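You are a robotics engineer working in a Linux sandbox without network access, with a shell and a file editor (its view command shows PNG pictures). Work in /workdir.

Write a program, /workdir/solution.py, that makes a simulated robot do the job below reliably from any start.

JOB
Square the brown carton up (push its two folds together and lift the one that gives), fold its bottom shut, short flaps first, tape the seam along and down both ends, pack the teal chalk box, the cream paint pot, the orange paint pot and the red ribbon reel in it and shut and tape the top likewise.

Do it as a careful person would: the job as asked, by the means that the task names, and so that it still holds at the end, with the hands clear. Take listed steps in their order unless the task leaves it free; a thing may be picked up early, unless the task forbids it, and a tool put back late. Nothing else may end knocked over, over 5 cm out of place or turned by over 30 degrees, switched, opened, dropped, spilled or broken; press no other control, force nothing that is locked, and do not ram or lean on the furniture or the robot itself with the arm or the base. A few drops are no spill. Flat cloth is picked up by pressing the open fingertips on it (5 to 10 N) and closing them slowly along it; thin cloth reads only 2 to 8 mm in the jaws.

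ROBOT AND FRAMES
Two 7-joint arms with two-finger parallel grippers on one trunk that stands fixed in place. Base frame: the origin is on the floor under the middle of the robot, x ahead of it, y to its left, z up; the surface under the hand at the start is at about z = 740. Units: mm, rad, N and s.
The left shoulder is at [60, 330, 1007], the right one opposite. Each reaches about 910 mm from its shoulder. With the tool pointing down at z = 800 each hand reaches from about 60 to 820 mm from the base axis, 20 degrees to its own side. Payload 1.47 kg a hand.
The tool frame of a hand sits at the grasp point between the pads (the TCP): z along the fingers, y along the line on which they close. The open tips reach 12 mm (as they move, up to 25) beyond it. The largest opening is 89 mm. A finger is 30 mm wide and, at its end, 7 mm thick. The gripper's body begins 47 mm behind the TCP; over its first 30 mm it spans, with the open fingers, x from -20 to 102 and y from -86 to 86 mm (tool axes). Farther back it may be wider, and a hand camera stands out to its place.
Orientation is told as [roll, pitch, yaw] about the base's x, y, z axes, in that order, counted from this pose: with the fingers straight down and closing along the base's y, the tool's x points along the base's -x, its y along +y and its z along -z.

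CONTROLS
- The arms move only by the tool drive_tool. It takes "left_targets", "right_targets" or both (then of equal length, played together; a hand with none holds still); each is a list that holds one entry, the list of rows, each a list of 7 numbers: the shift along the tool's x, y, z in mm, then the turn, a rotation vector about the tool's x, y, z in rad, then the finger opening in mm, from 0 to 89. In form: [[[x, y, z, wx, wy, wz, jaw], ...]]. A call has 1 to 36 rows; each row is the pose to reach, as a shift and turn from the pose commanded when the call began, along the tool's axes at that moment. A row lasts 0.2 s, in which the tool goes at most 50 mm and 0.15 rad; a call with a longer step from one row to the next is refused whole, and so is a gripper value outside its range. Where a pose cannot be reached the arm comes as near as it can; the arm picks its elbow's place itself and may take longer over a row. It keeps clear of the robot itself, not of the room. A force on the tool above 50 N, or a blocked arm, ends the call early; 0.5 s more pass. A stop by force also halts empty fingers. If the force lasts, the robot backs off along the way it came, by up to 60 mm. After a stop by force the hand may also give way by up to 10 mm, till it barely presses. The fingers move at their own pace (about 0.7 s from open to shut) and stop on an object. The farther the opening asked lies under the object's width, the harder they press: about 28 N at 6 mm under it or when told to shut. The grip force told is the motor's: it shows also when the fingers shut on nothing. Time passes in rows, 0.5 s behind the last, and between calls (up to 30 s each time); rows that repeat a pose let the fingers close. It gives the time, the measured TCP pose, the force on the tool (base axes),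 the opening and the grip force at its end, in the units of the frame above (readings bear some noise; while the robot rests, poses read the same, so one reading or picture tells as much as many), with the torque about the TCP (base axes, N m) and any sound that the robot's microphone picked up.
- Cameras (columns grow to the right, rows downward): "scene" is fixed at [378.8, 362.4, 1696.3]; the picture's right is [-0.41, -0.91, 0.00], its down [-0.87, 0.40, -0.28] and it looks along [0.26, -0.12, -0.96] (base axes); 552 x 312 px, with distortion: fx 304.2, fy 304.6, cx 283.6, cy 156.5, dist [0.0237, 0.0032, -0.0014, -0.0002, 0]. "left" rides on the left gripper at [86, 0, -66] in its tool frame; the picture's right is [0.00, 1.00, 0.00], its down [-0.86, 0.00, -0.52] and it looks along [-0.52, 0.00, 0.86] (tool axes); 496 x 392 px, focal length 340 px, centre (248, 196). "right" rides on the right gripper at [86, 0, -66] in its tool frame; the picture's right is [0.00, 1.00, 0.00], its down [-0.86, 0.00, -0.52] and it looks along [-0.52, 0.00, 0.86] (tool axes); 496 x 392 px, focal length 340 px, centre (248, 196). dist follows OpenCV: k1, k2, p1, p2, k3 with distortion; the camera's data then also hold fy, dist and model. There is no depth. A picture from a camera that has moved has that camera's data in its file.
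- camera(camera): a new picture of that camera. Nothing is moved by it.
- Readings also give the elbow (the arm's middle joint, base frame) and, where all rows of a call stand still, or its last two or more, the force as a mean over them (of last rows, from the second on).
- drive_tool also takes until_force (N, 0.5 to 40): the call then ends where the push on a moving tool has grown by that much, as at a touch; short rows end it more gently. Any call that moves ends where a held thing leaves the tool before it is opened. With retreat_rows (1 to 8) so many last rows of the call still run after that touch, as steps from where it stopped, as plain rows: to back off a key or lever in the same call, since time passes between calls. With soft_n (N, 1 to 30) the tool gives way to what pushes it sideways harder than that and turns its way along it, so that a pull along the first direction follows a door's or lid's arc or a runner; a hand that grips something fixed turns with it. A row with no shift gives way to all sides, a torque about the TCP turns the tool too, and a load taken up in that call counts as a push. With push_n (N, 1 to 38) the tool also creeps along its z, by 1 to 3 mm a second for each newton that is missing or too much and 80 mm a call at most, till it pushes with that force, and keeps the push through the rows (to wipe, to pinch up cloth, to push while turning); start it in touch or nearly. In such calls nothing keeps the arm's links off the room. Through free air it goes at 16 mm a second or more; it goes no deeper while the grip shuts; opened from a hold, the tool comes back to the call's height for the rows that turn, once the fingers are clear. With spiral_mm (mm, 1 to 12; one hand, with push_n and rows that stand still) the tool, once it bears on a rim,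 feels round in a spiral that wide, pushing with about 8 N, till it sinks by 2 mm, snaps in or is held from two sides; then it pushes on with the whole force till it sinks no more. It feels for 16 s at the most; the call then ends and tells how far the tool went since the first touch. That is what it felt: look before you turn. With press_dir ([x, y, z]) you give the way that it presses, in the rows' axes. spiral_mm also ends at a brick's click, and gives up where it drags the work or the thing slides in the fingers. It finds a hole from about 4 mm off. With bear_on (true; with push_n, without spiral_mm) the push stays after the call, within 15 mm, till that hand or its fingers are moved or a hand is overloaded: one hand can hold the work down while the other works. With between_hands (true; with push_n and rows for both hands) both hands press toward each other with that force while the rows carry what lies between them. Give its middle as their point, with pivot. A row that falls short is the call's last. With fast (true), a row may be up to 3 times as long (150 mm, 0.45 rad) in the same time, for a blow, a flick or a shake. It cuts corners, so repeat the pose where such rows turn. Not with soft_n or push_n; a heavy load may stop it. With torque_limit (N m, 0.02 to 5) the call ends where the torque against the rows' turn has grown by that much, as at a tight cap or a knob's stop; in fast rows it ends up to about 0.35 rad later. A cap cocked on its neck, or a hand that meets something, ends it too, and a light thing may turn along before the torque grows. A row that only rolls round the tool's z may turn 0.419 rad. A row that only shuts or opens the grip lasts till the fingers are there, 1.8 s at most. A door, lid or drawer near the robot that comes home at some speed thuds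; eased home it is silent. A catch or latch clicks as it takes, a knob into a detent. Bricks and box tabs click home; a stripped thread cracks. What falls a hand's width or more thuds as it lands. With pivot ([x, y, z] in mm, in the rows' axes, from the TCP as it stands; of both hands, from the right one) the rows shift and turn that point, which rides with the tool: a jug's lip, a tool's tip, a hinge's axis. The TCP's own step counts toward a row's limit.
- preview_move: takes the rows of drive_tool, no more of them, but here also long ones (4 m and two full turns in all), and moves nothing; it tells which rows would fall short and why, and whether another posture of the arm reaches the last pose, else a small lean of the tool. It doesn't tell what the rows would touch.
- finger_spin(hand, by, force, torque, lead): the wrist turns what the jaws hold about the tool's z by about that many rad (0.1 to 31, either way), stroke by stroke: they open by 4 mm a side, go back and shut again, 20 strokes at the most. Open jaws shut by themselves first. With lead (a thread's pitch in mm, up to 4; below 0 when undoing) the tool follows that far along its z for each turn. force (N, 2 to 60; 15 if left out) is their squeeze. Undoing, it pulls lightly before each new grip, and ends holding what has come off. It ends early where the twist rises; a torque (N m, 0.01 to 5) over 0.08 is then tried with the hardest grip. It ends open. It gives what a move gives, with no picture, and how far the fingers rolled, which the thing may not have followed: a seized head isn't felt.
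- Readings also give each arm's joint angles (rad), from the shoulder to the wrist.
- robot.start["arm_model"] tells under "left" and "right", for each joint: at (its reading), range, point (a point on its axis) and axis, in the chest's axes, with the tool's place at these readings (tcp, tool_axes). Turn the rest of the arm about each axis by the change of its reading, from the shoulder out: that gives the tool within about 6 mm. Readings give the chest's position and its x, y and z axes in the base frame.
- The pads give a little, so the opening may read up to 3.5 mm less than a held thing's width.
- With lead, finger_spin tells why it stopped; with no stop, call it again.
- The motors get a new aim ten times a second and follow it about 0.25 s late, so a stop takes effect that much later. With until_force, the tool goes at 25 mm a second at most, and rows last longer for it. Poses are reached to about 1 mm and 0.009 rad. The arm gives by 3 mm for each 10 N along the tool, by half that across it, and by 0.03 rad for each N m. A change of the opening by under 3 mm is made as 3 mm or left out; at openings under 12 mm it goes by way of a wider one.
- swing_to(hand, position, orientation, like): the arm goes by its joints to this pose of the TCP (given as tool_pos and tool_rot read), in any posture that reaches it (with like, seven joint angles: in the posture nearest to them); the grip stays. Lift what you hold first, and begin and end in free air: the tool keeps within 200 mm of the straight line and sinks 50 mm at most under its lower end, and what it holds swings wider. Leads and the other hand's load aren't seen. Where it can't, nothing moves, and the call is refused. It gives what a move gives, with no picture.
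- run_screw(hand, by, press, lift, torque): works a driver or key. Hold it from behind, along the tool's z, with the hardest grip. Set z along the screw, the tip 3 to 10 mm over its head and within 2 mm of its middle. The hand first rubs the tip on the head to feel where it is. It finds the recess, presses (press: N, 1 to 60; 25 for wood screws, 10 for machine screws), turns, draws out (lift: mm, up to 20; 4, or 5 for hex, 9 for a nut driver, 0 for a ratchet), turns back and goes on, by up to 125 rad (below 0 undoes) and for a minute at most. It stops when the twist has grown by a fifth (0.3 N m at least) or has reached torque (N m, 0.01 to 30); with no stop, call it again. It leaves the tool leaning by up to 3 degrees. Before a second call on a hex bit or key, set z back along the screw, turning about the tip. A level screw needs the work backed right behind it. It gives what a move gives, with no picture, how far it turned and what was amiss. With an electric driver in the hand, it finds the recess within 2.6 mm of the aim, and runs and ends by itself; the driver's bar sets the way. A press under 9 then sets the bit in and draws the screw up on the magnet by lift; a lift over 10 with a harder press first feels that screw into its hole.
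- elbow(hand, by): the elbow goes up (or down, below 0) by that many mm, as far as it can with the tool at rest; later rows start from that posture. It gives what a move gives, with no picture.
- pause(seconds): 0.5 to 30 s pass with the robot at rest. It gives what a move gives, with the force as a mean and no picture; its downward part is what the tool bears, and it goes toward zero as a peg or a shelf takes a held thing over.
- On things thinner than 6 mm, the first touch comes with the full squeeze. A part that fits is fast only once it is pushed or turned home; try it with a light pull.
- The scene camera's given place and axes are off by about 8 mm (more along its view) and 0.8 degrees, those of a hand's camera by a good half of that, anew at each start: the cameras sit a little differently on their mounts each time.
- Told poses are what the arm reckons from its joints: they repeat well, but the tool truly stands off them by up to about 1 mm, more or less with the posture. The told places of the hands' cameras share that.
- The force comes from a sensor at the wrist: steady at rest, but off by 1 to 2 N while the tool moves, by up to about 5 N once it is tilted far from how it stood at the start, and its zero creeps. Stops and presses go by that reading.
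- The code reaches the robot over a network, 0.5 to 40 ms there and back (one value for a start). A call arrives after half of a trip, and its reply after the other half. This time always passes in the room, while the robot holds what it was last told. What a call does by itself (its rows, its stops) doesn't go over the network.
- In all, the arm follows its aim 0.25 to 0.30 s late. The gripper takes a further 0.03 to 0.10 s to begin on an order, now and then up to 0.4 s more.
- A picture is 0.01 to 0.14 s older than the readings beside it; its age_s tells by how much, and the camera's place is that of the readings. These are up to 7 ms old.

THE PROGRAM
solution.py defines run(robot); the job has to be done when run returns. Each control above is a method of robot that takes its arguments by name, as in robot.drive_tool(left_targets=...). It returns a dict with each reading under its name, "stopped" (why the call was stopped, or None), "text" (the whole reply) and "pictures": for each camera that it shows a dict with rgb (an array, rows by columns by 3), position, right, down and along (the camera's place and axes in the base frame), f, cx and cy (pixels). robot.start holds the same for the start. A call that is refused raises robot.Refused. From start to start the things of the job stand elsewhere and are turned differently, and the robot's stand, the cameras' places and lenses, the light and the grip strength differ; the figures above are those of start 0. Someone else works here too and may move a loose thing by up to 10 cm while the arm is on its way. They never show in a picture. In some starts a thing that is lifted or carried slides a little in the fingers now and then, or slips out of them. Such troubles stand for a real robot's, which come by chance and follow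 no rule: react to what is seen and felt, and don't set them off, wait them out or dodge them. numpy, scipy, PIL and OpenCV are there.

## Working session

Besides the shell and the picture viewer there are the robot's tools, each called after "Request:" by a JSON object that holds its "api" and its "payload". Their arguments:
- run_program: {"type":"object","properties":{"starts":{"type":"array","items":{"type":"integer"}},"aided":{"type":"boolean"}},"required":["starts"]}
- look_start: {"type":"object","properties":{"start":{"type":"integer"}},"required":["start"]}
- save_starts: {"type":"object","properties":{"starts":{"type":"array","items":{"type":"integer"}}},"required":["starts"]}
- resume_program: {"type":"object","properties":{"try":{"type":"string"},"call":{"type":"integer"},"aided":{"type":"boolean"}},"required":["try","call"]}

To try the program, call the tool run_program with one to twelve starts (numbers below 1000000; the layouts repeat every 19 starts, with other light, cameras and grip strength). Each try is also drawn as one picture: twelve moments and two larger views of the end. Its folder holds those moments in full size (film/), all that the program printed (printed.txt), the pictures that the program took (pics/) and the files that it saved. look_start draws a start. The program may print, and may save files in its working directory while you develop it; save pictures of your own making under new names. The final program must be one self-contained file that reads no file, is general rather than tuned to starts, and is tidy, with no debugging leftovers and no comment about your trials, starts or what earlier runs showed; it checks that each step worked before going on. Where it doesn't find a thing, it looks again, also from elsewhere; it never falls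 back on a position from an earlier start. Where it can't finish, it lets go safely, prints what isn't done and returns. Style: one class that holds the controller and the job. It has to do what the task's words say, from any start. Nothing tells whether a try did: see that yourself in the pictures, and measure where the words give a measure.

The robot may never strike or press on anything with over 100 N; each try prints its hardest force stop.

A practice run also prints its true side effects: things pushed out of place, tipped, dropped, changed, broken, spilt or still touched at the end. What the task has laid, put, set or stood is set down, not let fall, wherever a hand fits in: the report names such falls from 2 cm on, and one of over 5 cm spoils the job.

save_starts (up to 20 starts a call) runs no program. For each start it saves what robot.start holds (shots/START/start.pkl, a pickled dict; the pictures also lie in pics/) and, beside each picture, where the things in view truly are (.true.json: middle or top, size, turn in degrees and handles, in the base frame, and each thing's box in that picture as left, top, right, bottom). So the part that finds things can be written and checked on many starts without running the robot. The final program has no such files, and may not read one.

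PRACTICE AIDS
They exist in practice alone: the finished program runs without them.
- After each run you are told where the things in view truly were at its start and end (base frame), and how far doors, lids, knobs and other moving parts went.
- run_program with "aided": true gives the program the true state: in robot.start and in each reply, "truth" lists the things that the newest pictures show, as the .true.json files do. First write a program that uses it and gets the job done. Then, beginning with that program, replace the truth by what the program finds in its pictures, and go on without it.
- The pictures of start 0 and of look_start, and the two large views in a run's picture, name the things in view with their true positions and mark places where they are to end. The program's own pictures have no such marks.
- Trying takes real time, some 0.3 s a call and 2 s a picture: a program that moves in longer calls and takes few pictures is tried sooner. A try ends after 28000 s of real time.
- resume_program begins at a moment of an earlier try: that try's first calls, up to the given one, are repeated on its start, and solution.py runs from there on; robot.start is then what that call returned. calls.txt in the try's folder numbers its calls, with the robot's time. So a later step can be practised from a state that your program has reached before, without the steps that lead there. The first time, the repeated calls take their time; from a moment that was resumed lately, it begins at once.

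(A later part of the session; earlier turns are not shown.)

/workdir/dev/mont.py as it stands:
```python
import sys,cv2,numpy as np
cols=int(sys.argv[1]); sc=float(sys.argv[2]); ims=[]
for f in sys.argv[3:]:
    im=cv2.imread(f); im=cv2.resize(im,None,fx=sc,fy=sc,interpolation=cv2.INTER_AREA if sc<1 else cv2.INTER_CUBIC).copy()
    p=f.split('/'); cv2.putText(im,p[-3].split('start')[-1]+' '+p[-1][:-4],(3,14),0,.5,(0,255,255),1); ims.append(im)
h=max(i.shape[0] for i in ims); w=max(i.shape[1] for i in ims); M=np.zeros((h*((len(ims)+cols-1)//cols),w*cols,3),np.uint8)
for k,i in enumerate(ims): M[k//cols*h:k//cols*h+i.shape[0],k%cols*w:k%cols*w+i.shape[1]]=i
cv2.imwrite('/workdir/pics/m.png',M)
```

```bash
cd /workdir; sed -n 1525,1985p solution.py
```

```text
    # Taping

    def gun_ways(self, slid=0.0):
        """The hand on the lying gun's handle, with the handle lifted, and on the way to standing the gun on its nose.

        slid is how far the gun has slid out of the fingers.
        """
        place = self.places['tape gun']
        middle, u, v = axes(place, GUN_HEIGHT)
        grip, nose = (middle + turn(Z, place[2]) @ point for point in (GUN_GRIP - X * slid, NOSE))
        arms = [turn(v, 27 + more) @ (grip - nose) for more in range(0, 36, 5)]
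        lifted = vec(*grip[:2], nose[2] + arms[0][2])
        drawn = u * np.clip(np.linalg.norm((grip - self.chain['right']['point'][0])[:2]) - 500, 0, 100)
        tipping = [(lifted + arm - arms[0] - drawn * k / 7, tool(place[2], 20 - 5 * k), 0)
                   for k, arm in enumerate(arms)]
        return (grip, tool(place[2], 20), 20), (lifted, tool(place[2], 20), 20), tipping[1:]

    def measure_seat(self):
        """Notes how the gun sits in the fingers by where the hub of its roll shows; it doesn't once it has slid far."""
        position, rotation = self.pose('right')

        def hub(values):
            basis = rotation @ tool(0, values[3]).T
            return placed(GUN[1:2], position - basis @ values[:3], basis)

        views = [{**self.view('right'), 'darkest': -9}]
        for back, lean in itertools.product((0, 12, -10, 24, 36), (45, 35, 55)):
            values, share = self.fit(hub, (*(GUN_SEAT[0] - X * back), lean), (10, 3, 4, 4), views, (40, 20, 10, 4))
            if share > 0.7:
                self.seat = (vec(values[0], GUN_SEAT[0][1], values[2]), tool(0, values[3]))
                return
        self.seat = (GUN_SEAT[0] - X * 95, GUN_SEAT[1])

    def take_gun(self):
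        for _ in range(5):
            grip, lifted, tipping = self.gun_ways()
            views = self.look(1060, right=(grip[0] + Z * 130, grip[1], 89))
            place = self.spot_gun(views)
            if place is None or np.linalg.norm(place - self.places['tape gun']) > 15:
                self.find('tape gun')
                continue
            self.places['tape gun'] = place
            grip, lifted, tipping = self.gun_ways()
            self.move('right', (grip[0] + Z * 50, grip[1], 46), step=20)
            if self.move('right', grip[:2], step=4, until_force=6):
                self.grip('right', 20)
                if 17 < self.width('right') < 26:
                    self.move('right', lifted, step=6)
                    self.grip('right', 0)
                    if self.width('right') > 15:
                        self.held['right'], self.seat = ('tape gun', self.width('right')), GUN_SEAT
                        self.gun_home = place
                        self.move('right', *tipping, step=10, spin=0.05)
                        self.fly(pace=0.5, right=self.within_reach('right', raised(self.aim['right'], 60)))
                        return
            self.grip('right', 46)
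            self.shift('right', Z * 80, step=15)
            self.find('tape gun')
        raise Unfinished("the tape gun couldn't be picked up")

    def put_gun_back(self):
        grip, lifted, tipping = self.gun_ways(GUN_SEAT[0][0] - self.seat[0][0])
        self.ensure(self.fly(990, 0.6, right=raised(tipping[-1], 25))
                    and self.move('right', *tipping[::-1], (lifted[0] - Z * 8, lifted[1]), step=6, spin=0.05),
                    "the tape gun can't be brought back to its place")
        del self.held['right']
        self.grip('right', 20)
        self.move('right', grip, step=6)
        self.grip('right', 46)
        self.shift('right', Z * 100, step=20)

    def gun_goal(self):
        """Where the fallen gun is to be dragged: home or, if it lies upside down, to where it is turned over."""
        return vec(self.front + 160, self.side - 810, 180) if self.gun_rest == 180 else self.gun_home

    def flip_gun(self, lean):
        """Raises the upside-down gun on its nose until it has passed the upright, and lays it on its plate."""
        start = self.aim['right'][0] + self.aim['right'][1][:, 2] * tip_reach(20)
        far = max(start[0], 600)

        def pitched(x, pitch, leaning, clear=6.0):
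            height = TABLE + 255 * sin(pitch) + 26 * abs(cos(pitch)) + clear
            return pinching(vec(x, start[1], height), tool(0, leaning), None)

        self.grip('right', 20)
        self.move('right', pitched(start[0] - 24, 25, lean), step=5)
        self.grip('right', 0)
        rising = [pitched(start[0] + (far - start[0]) * pitch / 90, pitch, lean + pitch - 25) for pitch in (40, 55, 70)]
        self.move('right', *rising, step=8, spin=0.04)
        for leaning in (lean + 80, lean + 92):
            self.move('right', pitched(far, 90, leaning, 25), step=8, spin=0.04)
            self.touch('right', -Z * 70, 3)
            clear = self.aim['right'][0][2] - pitched(far, 90, leaning, 0)[0][2]
            arc = [pitched(far - 255 * sin(a), 90 + a, leaning * (54 - a) / 42, clear * (1 - a / 54) - 26 * sin(a))
                   for a in (12, 24, 36, 48)]
            if self.move('right', *arc, step=5, spin=0.04, until_force=18):
                break
        self.move('right', *(pitched(far - 200, pitch, 0, 0) for pitch in (150, 177, 180)), step=5, until_force=12)
        self.places['tape gun'] = vec(far - 95, start[1], 0)

    def drag_gun(self, swing, twist, lean):
        """Slides the gun by its handle's end to where it can turn, turns it, and brings it to its goal if that is all.

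        twist is the hand's yaw against the gun's. A gun that stands on edge is rolled onto its plate.
        """
        start, rest, goal = self.places['tape gun'], self.gun_rest, self.gun_goal()
        yaw = start[2] + swing
        last = [(*goal[:2], yaw)] if not rest % 180 and abs(wrap(yaw - goal[2])) < 5 else []

        def option(pivot):
            route, length = route_through(start, (*pivot, start[2]), (*pivot, yaw), *last)
            ways = [(handle_end(place, rest) + Z * 10, tool(place[2] + twist, lean * max(0, 1 - k / 7)), 0)
                    for k, place in enumerate(route)]
            if rest % 180:
                rolled = turn(along(yaw), -50 * sin(rest)) @ ways[-1][1]
                ways += [raised(ways[-1], 14), (ways[-1][0] - along(yaw + 90) * 20 * sin(rest) + Z * 9, rolled, 0)]
            balls = [gun_balls(place, rest) for place in route[3:]]
            return (ways, route[-1]), length / 50, balls, {'right': ways[:2:-3]}

        pivots = itertools.product(max(self.front + 70, 430) + np.arange(0, 181, 30),
                                   self.side - np.arange(690, 841, 25))
        (ways, place), _ = self.choose(map(option, [*pivots, goal[:2]]), self.around('tape gun'))
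        self.move('right', *ways, step=5, spin=0.05, until_force=12)
        self.places['tape gun'] = place

    def towards_room(self, point):
        """The direction from a point to the free part of the table on the carton's right."""
        return unit(vec(self.front + 150 - point[0], self.side - 770 - point[1], 0))

    def upset_gun(self):
        """Presses on the red of a gun that leans on something or stands on its nose, and draws it into the open."""
        point = (self.places['tape gun'] + self.gun_home) / 2
        for _ in range(3):
            view, = self.overhead('right', *point[:2], 400)
            patches = [patch for patch in self.blobs(view, 'red', 60) if 400 < self.side - patch[1] < 960]
            self.ensure(patches, "the tape gun wasn't found")
            point = min(patches, key=lambda patch: np.linalg.norm((patch - point)[:2]))
        self.slide('right', 'tape gun', vec(*point[:2], TABLE + 220), self.towards_room(point) * 80, 210)

    def shove_gun(self):
        """Slides a gun that the hand can't take into the open; one that stands on edge is laid over that way."""
        place, rest = self.places['tape gun'], self.gun_rest
        top, u, v = axes(place, 2 * GUN_RESTS[rest][1])
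        way = self.towards_room(place)
        self.slide('right', 'tape gun', top + u * 30, v * np.sign(v @ way) * 70 if rest % 180 else way * 100)

    def regrip_gun(self, flip):
        """Takes the gun by its handle's end and turns it over or drags it; False if there is no room for that."""
        place, rest = self.places['tape gun'], self.gun_rest
        end, options = handle_end(place, rest), []
        bearing = heading(end - self.chain['right']['point'][0])
        swing = np.clip(wrap(self.gun_goal()[2] - place[2]), -100, 100)
        backs, leans = ((180,), range(-42, 0, 9)) if flip else ((0, 180), range(-48, 49, 12))
        for back, askew, lean in itertools.product(backs, (0, -9, 9), leans):
            rotation = tool(place[2] + back + askew, lean)
            pinch = end + along(place[2]) * 15 - Z * (17 + lean / 6)
            way = pinching(pinch, rotation, 50) if flip else (end, rotation, 50)
            winding = max(abs(wrap(place[2] + back - bearing) + part) for part in (0, swing))
            cost = abs(lean + 42 * flip) / 10 + abs(askew) / 3 + max(0, winding - 130)
            options.append(((way, back, lean), cost, [], {'right': [way, raised(way, 60)]}))
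        roll = (*gun_balls(place, rest)[0, :2], 0, 0, 0, 60, TABLE + (112 if rest % 180 else 60))
        (way, back, lean), room = self.choose(options, self.around('tape gun') + [roll])
        if room < 0:
            return False
        self.fly(1000, right=raised(way, 60))
        try:
            if not self.move('right', way, step=4, until_force=6):
                return False
            self.grip('right', 0)
            if not 17 < self.width('right') < 38:
                return False
            self.held['right'] = ('tape gun', self.width('right'))
            if flip:
                self.flip_gun(lean)
            else:
                self.drag_gun(swing, back, lean)
            return True
        finally:
            self.held.pop('right', None)
            self.grip('right', 56)
            self.shift('right', self.aim['right'][1][:, 2] * -50 + Z * 30, step=10)

    def fetch_gun(self):
        """Sees that the gun lies where it was taken from, and brings it back there after a fall."""
        for _ in range(12):
            try:
                self.find('tape gun')
                away = self.find('tape gun') - self.gun_goal()
            except Unfinished:
                self.upset_gun()
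                continue
            there = np.linalg.norm(away[:2]) < 25 and abs(wrap(away[2])) < 12
            if there and not self.gun_rest:
                self.gun_home = None
                return
            if not self.regrip_gun(there and self.gun_rest == 180):
                self.shove_gun()
        raise Unfinished("the tape gun couldn't be brought back")

    def seam(self):
        """The middle of the seam, and the directions along it and to its left."""
        return axes(self.carton, WAIST[self.shape] + HEIGHT / 2 + CARD)

    def roller_way(self, s, h, slope, aside=0.0):
        """The hand with the roller at s along the seam, h over the carton's top and aside to the seam's left."""
        top, u, v = self.seam()
        return gun_pose(self.seat, top + u * s + v * aside + Z * h, u, slope)

    def lay_tape(self):
        """Rolls tape up the far wall, along the seam and down the near wall, and cuts it there."""
        top, u, v = self.seam()

        def roll(*stages, step=8, spin=0.08, **options):
            ways = [self.roller_way(*stage) for stage in stages]
            arrived = self.move('right', *ways, step=step, spin=spin, rest=3, **options)
            self.ensure(arrived, "the tape gun didn't get along")
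            return self.force('right') - zero

        def wall_press(side, h, slope, s, give):
            for _ in range(5):
                missing = 5.2 - side * roll((side * s, h, slope), step=4) @ u
                if abs(missing) < 0.3:
                    break
                s -= np.clip(missing * give, -7, 7)
            self.ensure(missing < 1.2, "the tape gun didn't meet the carton's wall")
            return s

        zero = self.force('right')
        roll((140, -49, 88), until_force=6)
        zero = self.force('right')
        s = wall_press(1, -49, 88, 118, 2.3)
        roll((s, -8, 88))
        round_edge = ((0.5, 0.6), (1.5, 4), (2.2, 7), (1.3, 9), (-1.4, 10.5), (-5.5, 11))
        roll(*((s + out, h, 88) for out, h in round_edge), step=4)
        level = 14.5
        for s, slope in ((103, 88), (103, 88), (80, 86), (55, 84), (20, 70), (-30, 60), (-70, 55), (-108, 50)):
            give = 0.45 + 2.1 * cos(slope + 9) ** 2
            level += (roll((s, level - 7.5 * give, slope))[2] - 7.5) * give
            if s == 55:
                start = self.aim['left'][0]
                self.move('left', (start + Z * 30, None, 44), (start + Z * 60 + v * 170,), step=25)
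        rotation = frame(-Z * cos(20) - v * sin(20), u)
        corner = (top + v * 45 + u * 30 - rotation @ vec(0, -9, tip_reach(0)), rotation, 0)
        self.move('left', raised(corner, 60), raised(corner, 6), step=20, rest=3)
        self.press('left', -Z, 15, 0.4, self.force('left'), 6)
        roll((-112, 24, 50), (-132, 14, 36), (-134, -12, 34), step=6, spin=0.05)
        zero = self.force('right')
        s = wall_press(-1, -12, 34, 121.5, 1.4)
        for h in (-26, -42):
            s -= (5.2 + roll((-s, h, 34)) @ u) * 1.4
        self.heard = []
        for slope in range(38, 63, 4):
            if np.linalg.norm(roll((-s, -42, slope))) > 9 or any('snap' in sound for sound in self.heard):
                break

    def withdraw_gun(self):
        """Takes the gun off the carton, lets go of the carton and brings the gun to its right side."""
        top, u, v = self.seam()
        basis = self.aim['right'][1] @ self.seat[1].T
        s, aside, h = (self.aim['right'][0] + basis @ (ROLLER - self.seat[0]) - top) @ np.column_stack([u, v, Z])
        slope = math.degrees(math.acos(basis[:, 0] @ u))
        if h < 0:
            s, h = np.sign(s) * 152, h + 10
        self.move('right', self.roller_way(s, h, slope, aside), self.roller_way(s, 45, slope, aside), step=15)
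        self.shift('left', Z * 60, step=20)
        self.park('left')
        beside = self.roller_way(max(s, 40), 50, 80, -170)
        self.move('right', self.between(self.way('right'), beside, 4)[0], step=20, spin=0.06)
        self.unfold('right', beside)
        self.move('right', beside, step=20, spin=0.06)

    def is_taped(self):
        """Whether the pictures show tape along the seam and down both ends."""
        views = self.find_carton(self.shape, *((*self.carton[:3], *form) for form in (TAPED, FOLDED)),
                                 spread=(15, 15, 6, 2, 1, 2))
        top, u, v = self.seam()
        walls = [[top + u * side * (LENGTH / 2 + CARD) - Z * h for h in range(12, 45, 4)] for side in (-1, 1)]
        aslant = frame(v * sin(50) - Z * cos(50), u)
        ends = self.look(1100, left=viewpoint(walls[0][0], self.carton[2] + 132, 45, 300), right=self.within_reach(
            'right', (walls[1][0] + aslant @ (vec(155, 0, -225) - CAMERA_PLACE), aslant, 89)))
        seam = max(self.covered(view, 'orange', top + np.outer(range(-100, 101, 10), u)) for view in views + ends)
        return min(seam, *(self.covered(view, 'orange', wall) for view, wall in zip(ends, walls))) > 0.75

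    def tape(self):
        if self.gun_home is not None:
            self.park('left')
            self.fetch_gun()
            self.find_carton_afresh()
        self.shut()
        if self.carton[5] > 70 and self.is_taped():
            return
        self.park('left')
        self.take_gun()
        self.hold_flaps()
        beside = self.roller_way(145, -45, 88, -130)
        self.ensure(self.fly(1000, 0.6, right=beside), "the tape gun can't be brought to the carton")
        self.measure_seat()
        self.ensure(self.seat[0][0] > GUN_SEAT[0][0] - 18, "the tape gun has slid too far")
        try:
            self.lay_tape()
        finally:
            self.withdraw_gun()
        self.measure_seat()
        self.put_gun_back()
        self.fetch_gun()
        self.ensure(self.is_taped(), "the tape doesn't run along the seam and down both ends")

    # Packing

    def grip_height(self, name):
        length, width, height = self.sizes[name]
        return np.clip(height - 6, 30, 38 if length > width else 48)

    def packing_way(self, name, slot, place, floor=FLOOR):
        """The hand where it lets go of one of the goods in a carton at this place."""
        length, width, _ = self.sizes[name]
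        point, u, _ = axes(place, floor + self.grip_height(name))
        lean, yaw = STANCES[slot]
        return point + u * slot * (LENGTH - length - 15) / 2, tool(place[2] + yaw, lean), width + (4 if slot else 6)

    def grasps(self, name, slot, place, step):
        """Options for gripping one of the goods at a place as it is held in the carton."""
        length, width, _ = self.sizes[name]
        for yaw in (place[2], place[2] + 180) if length > width else range(0, 360, step):
            way = (axes(place, self.grip_height(name))[0], tool(yaw, STANCES[slot][0]), width + 18)
            yield way, abs(wrap(yaw)) / 45, [], {'left': [way, raised(way, 110)]}

    def draw_in(self, name, slot):
        """Slides one of the goods to where the hand can take it."""
        length, width, height = self.sizes[name]
        place, options = self.places[name], []
        for bearing, distance in itertools.product(range(0, 360, 24), (45, 70, 100, 130)):
            by = along(bearing) * distance
            swept = [self.rim_balls(place + by * part, length, width) * (1, 1, 1, -8) for part in (0.4, 0.7, 1)]
            options += [(by, cost + distance / 20, swept, ways) for _, cost, _, ways in
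                        self.grasps(name, slot, place + by, 45) if place[0] + by[0] > self.front + 45]
        self.slide('left', name, axes(place, height)[0], self.choose(options, self.around(name), 24)[0])

    def pick(self, name, slot):
        for _ in range(8):
            way, room = self.choose(self.grasps(name, slot, self.places[name], 10), self.around(name))
            if room < 7:
                self.find(name)
                if self.choose(self.grasps(name, slot, self.places[name], 10), self.around(name))[1] < 7:
                    self.draw_in(name, slot)
                continue
            size = tuple(self.sizes[name])
            place = self.spot(name, self.look(1000, left=raised(way, 110)))
            if place is None or np.linalg.norm((place - self.places[name])[:2]) > 12 or size != tuple(self.sizes[name]):
                self.find(name)
                continue
            self.places[name] = place
            way, _ = self.choose(self.grasps(name, slot, place, 10), self.around(name))
            self.fly(left=raised(way, 50))
            if self.move('left', way, step=5, until_force=5):
                self.grip('left', 0)
                if abs(self.width('left') - size[1]) < 6:
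                    self.held['left'], self.taken = (name, self.width('left')), way
                    self.shift('left', Z * 30, step=6, rest=2)
                    return
                self.grip('left', way[2])
            self.shift('left', Z * 80, step=15)
            self.find(name)
        raise Unfinished(f"the {name} couldn't be picked up")

    def set_down(self, way, higher=0.0):
        """Lowers what the left hand holds, which may have slid or may land higher, until it stands, and lets go."""
        self.ensure(self.move('left', (way[0] + Z * (higher + 28),), step=10, until_force=5), "something is in the way")
        self.touch('left', -Z * (higher + 36), 2.5)
        self.release(way[2])

    def release(self, opening):
        del self.held['left']
        self.grip('left', opening)
        self.move('left', (vec(*self.aim['left'][0][:2], 1000),), step=15)

    def contents(self):
        """Looks into the carton; for each of the goods in it, the points (along, across) of the floor that it hides."""
        middle, u, v = axes(self.carton, 30)
        grid = np.mgrid[-104:105:4, -68:69:4].reshape(2, -1).T
        view, = self.overhead('left', *self.carton[:2], 400)
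        pixels = self.project(view, middle + grid @ np.array([u, v]))
        hidden = {name: grid[self.sample(self.patches(view, colour), pixels, 0) > 0]
                  for name, (colour, _, _) in GOODS.items()}
        return {name: points for name, points in hidden.items() if len(points) > 45}

    def put_in(self, name, contents):
        """Sets one of the goods on its place in the carton or, if something has fallen there, on the lowest one."""
        length, _, _ = self.sizes[name]

        def filling(slot):
            middle = (slot * (LENGTH - length - 15) / 2, 0)
            return max([0] + [self.sizes[other][2] for other, points in contents.items()
                              if (np.linalg.norm(points - middle, axis=1) < length / 2).sum() > 8])

        slot = min(STANCES, key=lambda slot: filling(slot) + 10 * (slot != GOODS[name][2]))
        self.pick(name, slot)
        way = self.packing_way(name, slot, self.carton)
        over = (vec(*way[0][:2], 1000), way[1], 0)
        self.ensure(self.fly(1000, 0.8, left=over), f"the {name} can't be brought over the carton")
        self.check_carton('right')
        self.set_down(way, filling(slot))

    def pack(self):
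        self.bring_to_station()
        self.fly(1080, right=viewpoint(axes(self.carton, 80)[0], -85, 42, 450))
        contents = self.contents()
        for name in GOODS:
            if name not in contents and name in self.places:
                self.put_in(name, contents)
                contents = self.contents()
                self.ensure(name in contents, f"the {name} isn't in the carton")
            self.places.pop(name, None)
        self.find_carton(self.shape, self.carton)

    # The whole job

    def let_go(self):
        """Puts back what the hands hold and takes them clear."""
        self.sync()
        if 'left' in self.held:
            self.fly(1000, 0.8, left=(*raised(self.taken, 100)[:2], 0))
            self.move('left', (self.taken[0] - Z * 5,), step=3, until_force=3)
            self.release(self.taken[2])
        if self.aim['left'][0][2] < 1000:
            self.shift('left', Z * 60, step=15)
        if 'right' in self.held:
            self.put_gun_back()

    def attempt(self, step):
        """Does a step; after trouble it lets go, looks for the carton afresh and tries again."""
        for left in range(7, -1, -1):
            try:
                if left < 7 and self.shape:
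                    self.let_go()
                    self.find_carton_afresh()
                return step()
            except self.troubles:
                if not left:
                    raise

    def work(self):
        steps = [('finding the things', self.survey), ('squaring the carton up', self.square_up),
                 ('standing it up', self.stand_up),
                 ('shutting the bottom', self.shut), ('taping the bottom', self.tape),
                 ('turning it over', self.turn_over), ('packing', self.pack),
                 ('shutting the top', self.shut), ('taping the top', self.tape)]
        for index, (_, step) in enumerate(steps):
            try:
                self.attempt(step)
            except self.troubles as trouble:
                print(f'Stopped: {trouble}. Not done: ' + ', '.join(name for name, _ in steps[index:]) + '.')
                break
        with contextlib.suppress(*self.troubles):
            self.let_go()
            self.park(*HANDS)


def run(robot):
    CartonJob(robot).work()
```

```bash
cd /workdir; for s in 110 111 112 114 117; do echo == $s; ls runs/103_start$s; ls runs/103_start$s/pics | grep png | sed 's/.png//' | tr '\n' ' '; echo; cat runs/103_start$s/printed.txt | head; done
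```

```text
== 110
calls.txt
film
film.png
pics
printed.txt
solution.py
000_left 000_right 000_scene 004_right 011_left 016_left 018_left 021_left 023_left 026_right 028_right 031_right 033_right 036_left 037_right 057_left 058_right 061_left 062_right 094_left 095_right 097_left 098_right 111_left 112_right 116_left 117_right 129_left 130_right 132_left 133_right 145_left 146_right 150_left 151_right 172_left 173_right 176_right 186_left 195_right 234_right 243_right 245_right 247_left 248_right 250_left 251_right 253_left 254_right 265_left 266_right 270_left 271_right 284_left 285_right 288_left 294_left 301_right 307_left 309_left 316_right 322_left 324_left 332_right 338_left 341_left 348_right 356_left 358_left 359_right 362_left 363_right 382_left 383_right 387_right 396_left 403_right 442_right 451_right 453_right 455_left 456_right 458_left 459_right 
== 111
calls.txt
film
film.png
pics
printed.txt
solution.py
000_left 000_right 000_scene 004_right 012_left 017_left 019_left 023_left 026_left 028_right 031_right 033_right 036_right 043_left 044_right 076_left 077_right 079_left 080_right 092_left 093_right 096_left 097_right 109_left 110_right 113_left 114_right 126_left 127_right 130_left 131_right 155_left 156_right 160_right 170_left 179_right 184_left 185_right 188_right 190_right 201_right 203_right 213_right 215_right 227_right 229_right 241_right 243_right 253_right 255_right 257_left 258_right 260_left 261_right 264_left 265_right 267_left 268_right 279_left 280_right 283_right 292_left 301_right 340_right 349_right 351_right 353_left 354_right 356_left 357_right 361_left 362_right 372_left 373_right 375_left 376_right 388_left 389_right 392_left 396_left 407_left 412_left 414_left 423_left 429_right 435_left 437_left 444_right 450_left 452_left 461_left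 462_right 465_left 467_left 469_left 471_left 478_right 485_left 487_left 502_left 508_right 515_left 517_left 518_right 521_left 522_right 541_left 542_right 545_right 557_left 565_right 602_right 605_left 606_right 609_right 611_right 613_right 617_right 619_right 621_right 623_right 625_right 627_right 629_right 631_right 633_right 635_right 646_right 648_right 650_right 653_right 655_right 657_right 659_right 661_right 663_right 666_right 668_right 670_right 680_right 682_right 694_right 696_right 698_left 699_right 701_left 702_right 704_left 705_right 
== 112
calls.txt
film
film.png
pics
printed.txt
solution.py
000_left 000_right 000_scene 004_right 016_left 021_left 023_left 026_left 028_left 031_right 033_right 037_right 040_right 043_left 044_right 062_left 063_right 066_left 067_right 099_left 100_right 102_left 103_right 116_left 117_right 121_left 122_right 136_left 137_right 140_left 141_right 152_left 153_right 159_left 160_right 181_left 182_right 186_right 196_left 205_right 246_right 255_right 257_right 259_left 260_right 262_left 263_right 266_left 267_right 279_left 280_right 282_left 283_right 296_left 297_right 300_left 302_left 311_left 312_right 315_left 318_left 321_left 326_left 331_left 335_left 341_right 348_left 350_left 356_right 363_left 365_left 372_right 379_left 381_left 387_right 394_left 396_left 397_right 400_left 401_right 419_left 420_right 424_right 433_left 444_left 445_right 450_right 452_right 462_right 464_right 474_right 476_right 493_right 495_right 507_right 509_right 511_left 512_right 514_left 515_right 517_left 518_right 521_right 530_left 538_right 577_right 585_right 587_right 589_left 590_right 592_left 593_right 
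== 114
calls.txt
film
film.png
pics
printed.txt
solution.py
000_left 000_right 000_scene 004_right 010_left 015_left 017_left 020_left 022_left 025_right 029_right 031_right 034_right 037_left 038_right 058_left 059_right 062_left 063_right 082_left 083_right 085_left 086_right 104_left 105_right 107_left 108_right 138_left 139_right 144_left 145_right 157_left 158_right 160_left 161_right 173_left 174_right 176_left 177_right 188_left 189_right 193_left 194_right 213_left 214_right 218_right 227_left 237_right 250_left 251_right 254_right 256_right 258_left 259_right 261_left 262_right 265_left 266_right 269_right 279_left 285_right 323_right 332_right 334_right 337_left 338_right 340_left 341_right 343_left 344_right 357_left 358_right 360_left 361_right 374_left 375_right 378_left 382_left 388_right 395_left 397_left 405_left 406_right 410_left 412_left 414_left 416_left 422_right 429_left 431_left 438_right 444_left 447_left 458_left 464_right 471_left 473_left 474_right 478_left 479_right 499_left 500_right 503_right 512_left 521_right 562_right 572_right 574_right 576_left 577_right 580_left 581_right 
== 117
calls.txt
film
film.png
pics
printed.txt
solution.py
000_left 000_right 000_scene 004_right 010_left 015_left 017_left 020_left 022_left 025_right 027_right 030_right 032_right 035_left 036_right 055_left 056_right 059_left 060_right 090_left 091_right 094_left 095_right 107_left 108_right 112_left 113_right 126_left 127_right 129_left 130_right 142_left 143_right 146_left 147_right 170_left 171_right 174_right 184_left 193_right 236_right 240_left 241_right 244_right 247_right 259_right 261_right 272_right 274_right 292_right 294_right 303_right 305_right 307_left 308_right 311_left 312_right 323_left 324_right 326_left 327_right 329_left 330_right 333_left 334_right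 345_left 346_right 348_left 349_right 362_left 363_right 366_left 369_left 380_left 386_right 393_left 396_left 404_left 405_right 408_left 410_left 414_left 416_left 423_right 429_left 431_left 438_right 446_left 449_left 456_right 462_left 464_left 465_right 468_left 469_right 489_left 490_right 494_right 503_left 511_right 550_right 558_right 560_right 562_left 563_right 565_left 566_right 
```

```bash
cd /workdir; P=/workdir/runs/103_start111/pics; python3 dev/mont.py 6 0.55 $(for n in 160_right 179_right 185_right 188_right 190_right 203_right 215_right 229_right 243_right 255_right 423_left 429_right 452_left 461_left 465_left 471_left 478_right 487_left 502_left 508_right 515_left 565_right 602_right 606_right 609_right 635_right 648_right 663_right 670_right 696_right; do echo $P/$n.png; done); cp pics/m.png pics/m111.png
python3 dev/mont.py 6 0.55 $(P=/workdir/runs/103_start112/pics; for n in 433_left 445_right 450_right 464_right 476_right 495_right 509_right 302_left 315_left 321_left 326_left 335_left; do echo $P/$n.png; done; P=/workdir/runs/103_start114/pics; for n in 237_right 251_right 254_right 256_right 388_right 397_left 405_left 410_left 416_left 422_right 447_left 471_left; do echo $P/$n.png; done; P=/workdir/runs/103_start117/pics; for n in 193_right 236_right 244_right 261_right 274_right 305_right 386_right 396_left 404_left 408_left 416_left 423_right; do echo $P/$n.png; done); cp pics/m.png pics/m112.png
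```

```text
(no output)
```

View /workdir/pics/m111.png

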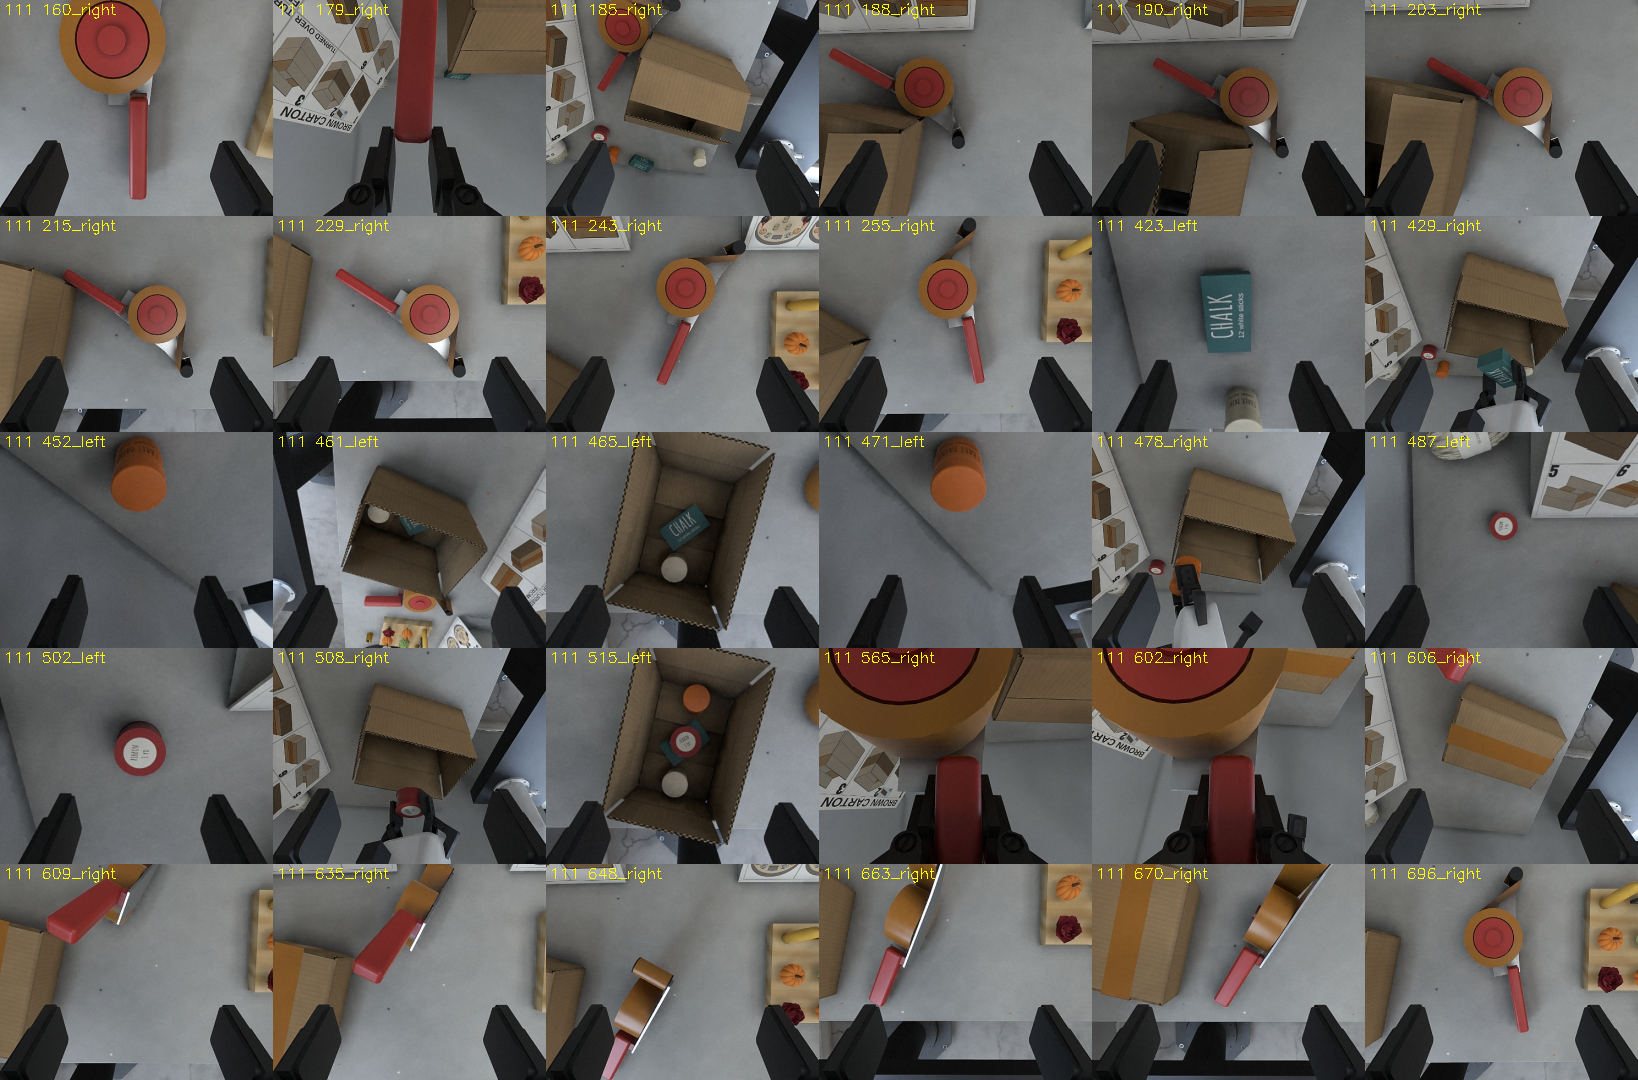

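View /workdir/pics/m112.png

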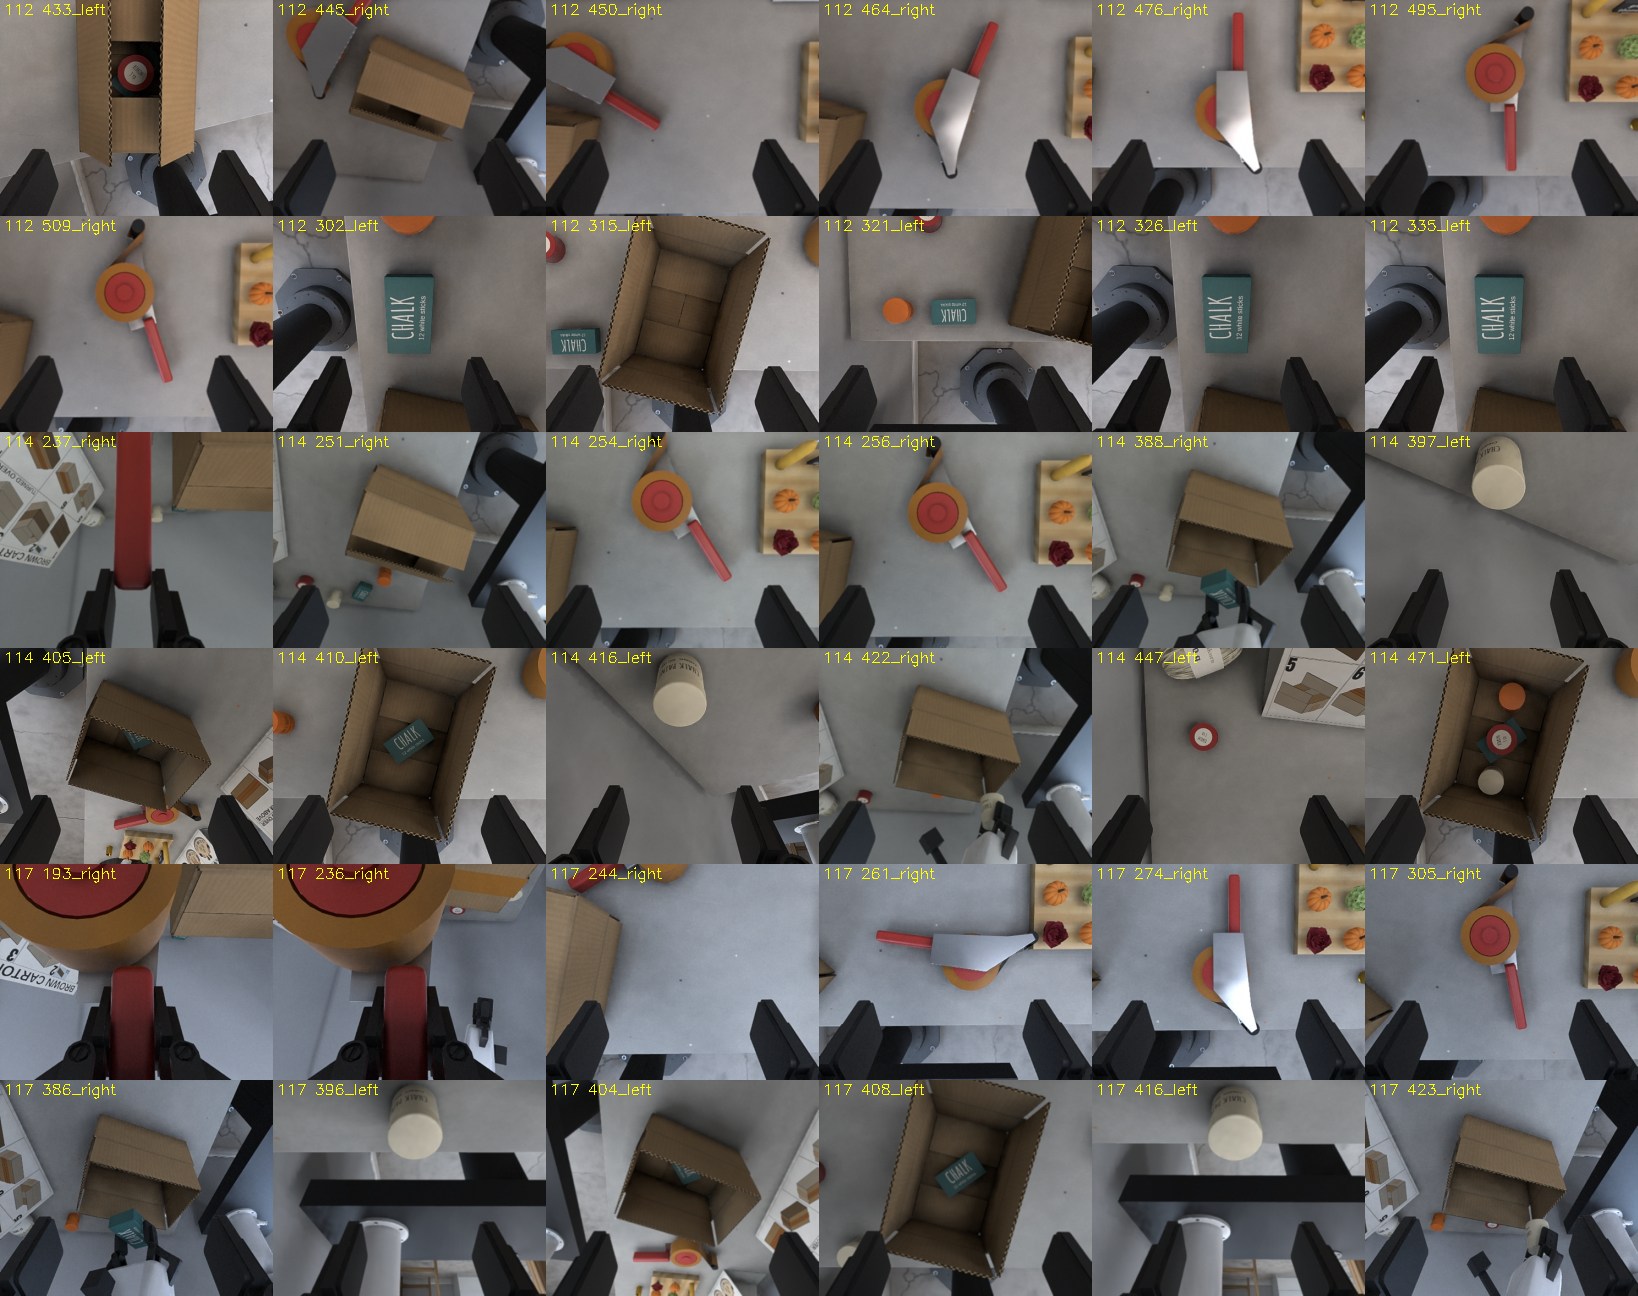

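```bash
cd /workdir; for s in 113 115 116 118 121; do echo == $s; ls runs/103_start$s/pics | grep png | sed 's/.png//; s/_left/L/; s/_right/R/' | tr '\n' ' '; echo; done; for s in 110 111 112 113 114 115 116 117 118 121; do echo -n "$s printed bytes: "; wc -c < runs/103_start$s/printed.txt; cmp runs/103_start$s/solution.py solution.py; done; sed -n 476,491p solution.py; grep -nE "open\(|np\.load|pickle|truth|imread|imwrite" solution.py
```

```text
== 113
000L 000R 000_scene 004R 010L 015L 017L 021L 024L 026R 029R 031R 034R 037L 038R 057L 058R 061L 062R 079L 080R 084L 085R 114L 115R 120L 121R 133L 134R 136L 137R 149L 150R 152L 153R 165L 166R 170L 171R 193L 194R 198R 207L 217R 257R 265R 268R 270L 271R 273L 274R 276L 277R 288L 289R 291L 292R 304L 305R 308L 311L 317R 324L 326L 332R 339L 342L 349R 356L 358L 364R 371L 373L 374R 377L 378R 397L 398R 402R 411L 419R 459R 468R 470R 472L 473R 475L 476R 
== 115
000L 000R 000_scene 004R 009L 014L 016L 020L 023L 025R 028R 030R 033R 037L 038R 057L 058R 063L 064R 093L 094R 099L 100R 112L 113R 116L 117R 129L 130R 132L 133R 145L 146R 150L 151R 172L 173R 176R 186L 194R 234R 243R 245R 247L 248R 250L 251R 253L 254R 266L 267R 271L 272R 284L 285R 288L 290L 296R 303L 305L 311R 318L 320L 327R 334L 336L 342R 350L 352L 353R 356L 357R 377L 378R 381R 390L 398R 438R 446R 448R 451L 452R 454L 455R 
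== 116
000L 000R 000_scene 004R 013L 018L 020L 023L 025L 028R 030R 033R 035R 038L 039R 058L 059R 062L 063R 094L 095R 099L 100R 112L 113R 116L 117R 129L 130R 132L 133R 145L 146R 149L 150R 172L 173R 176R 186L 194R 233R 242R 244R 246L 247R 249L 250R 252L 253R 264L 265R 269L 270R 283L 284R 287L 291L 298R 304L 306L 313R 319L 321L 328R 334L 337L 343R 349L 352L 353R 356L 357R 377L 378R 381R 391L 400R 437R 446R 448R 450L 451R 453L 454R 
== 118
000L 000R 000_scene 004R 010L 015L 017L 021L 024L 026R 029R 031R 034R 037L 038R 056L 057R 060L 061R 092L 093R 097L 098R 111L 112R 115L 116R 128L 129R 131L 132R 144L 145R 149L 150R 171L 172R 175R 185L 194R 234R 243R 245R 247L 248R 250L 251R 253L 254R 266L 267R 271L 272R 285L 286R 289L 292L 294L 296L 303R 309L 313L 319R 325L 328L 335R 342L 344L 350R 356L 359L 360R 364L 365R 384L 385R 388R 398L 405R 444R 453R 455R 457L 458R 460L 461R 
== 121
000L 000R 000_scene 004R 009L 014L 016L 019L 021L 024R 026R 029R 032R 035L 036R 056L 057R 060L 061R 078L 079R 082L 083R 114L 115R 118L 119R 132L 133R 135L 136R 149L 150R 152L 153R 165L 166R 170L 171R 191L 192R 195R 205L 214R 254R 264R 266R 268L 269R 272L 273R 275L 276R 288L 289R 291L 292R 305L 306R 309L 311L 318R 324L 327L 333R 339L 342L 349R 356L 358L 368L 375R 381L 383L 384R 387L 388R 408L 409R 412R 421L 429R 467R 476R 478R 480L 481R 483L 484R 
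110 printed bytes: 0
111 printed bytes: 0
112 printed bytes: 0
113 printed bytes: 0
114 printed bytes: 0
115 printed bytes: 0
116 printed bytes: 0
117 printed bytes: 0
118 printed bytes: 0
121 printed bytes: 0
        return True

    def check_hold(self):
        for hand, (name, width) in list(self.held.items()):
            if self.width(hand) < width - 9:
                del self.held[hand]
                self.places[name] = vec(*self.pose(hand)[0][:2], 0)
                raise Unfinished(f'the {name} slipped out of the hand')

    def is_off(self, hand):
        """Whether the tool stands farther from its aim than its load explains."""
        position, rotation = self.pose(hand)
        load = np.linalg.norm(self.force(hand))
        return (np.linalg.norm(position - self.aim[hand][0]) > 2 + 0.8 * load
                or np.linalg.norm(rotation_between(rotation, self.aim[hand][1])) > 0.015 + 0.008 * load)
```

```bash
cd /workdir; python3 dev/mont.py 6 0.55 $(P=/workdir/runs/103_start118/pics; for n in 289_left 292_left 294_left 296_left 303_right 356_left; do echo $P/$n.png; done; P=/workdir/runs/103_start121/pics; for n in 356_left 358_left 368_left 375_right 381_left 035_left; do echo $P/$n.png; done; P=/workdir/runs/103_start113/pics; for n in 037_left 057_left 079_left 114_left 149_left 371_left; do echo $P/$n.png; done); sed -n 322,338p runs/103_start121/calls.txt | tr '\n' ';'
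```

```text
322 754.3 s drive_tool;323 755.7 s drive_tool;324 757.6 s drive_tool;325 762.9 s drive_tool;326 763.0 s camera;327 770.4 s drive_tool;328 774.1 s drive_tool;329 775.3 s drive_tool;330 778.6 s drive_tool;331 782.2 s drive_tool;332 782.2 s camera;333 787.0 s drive_tool;334 787.1 s camera;335 787.1 s camera;336 795.0 s drive_tool;337 796.6 s drive_tool;338 796.6 s camera;
```

View /workdir/pics/m.png

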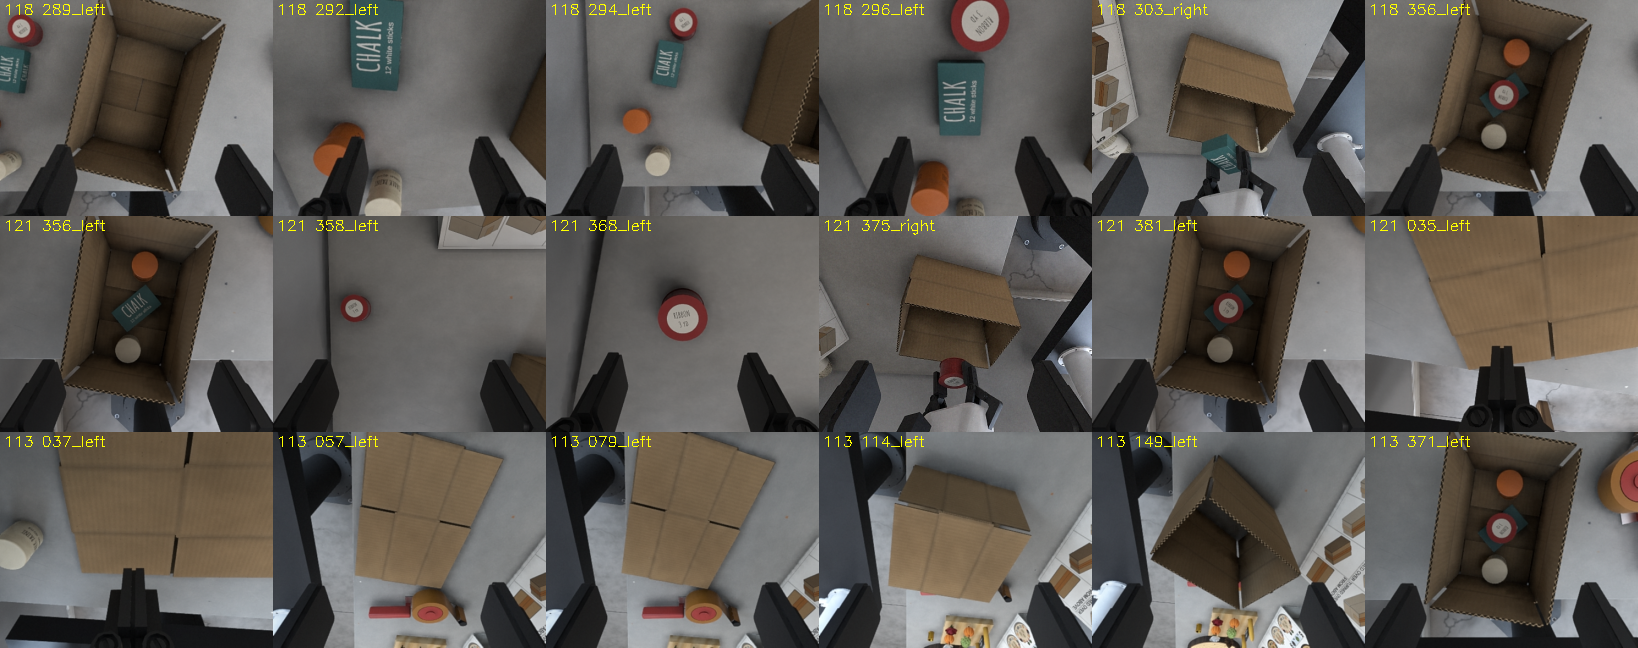

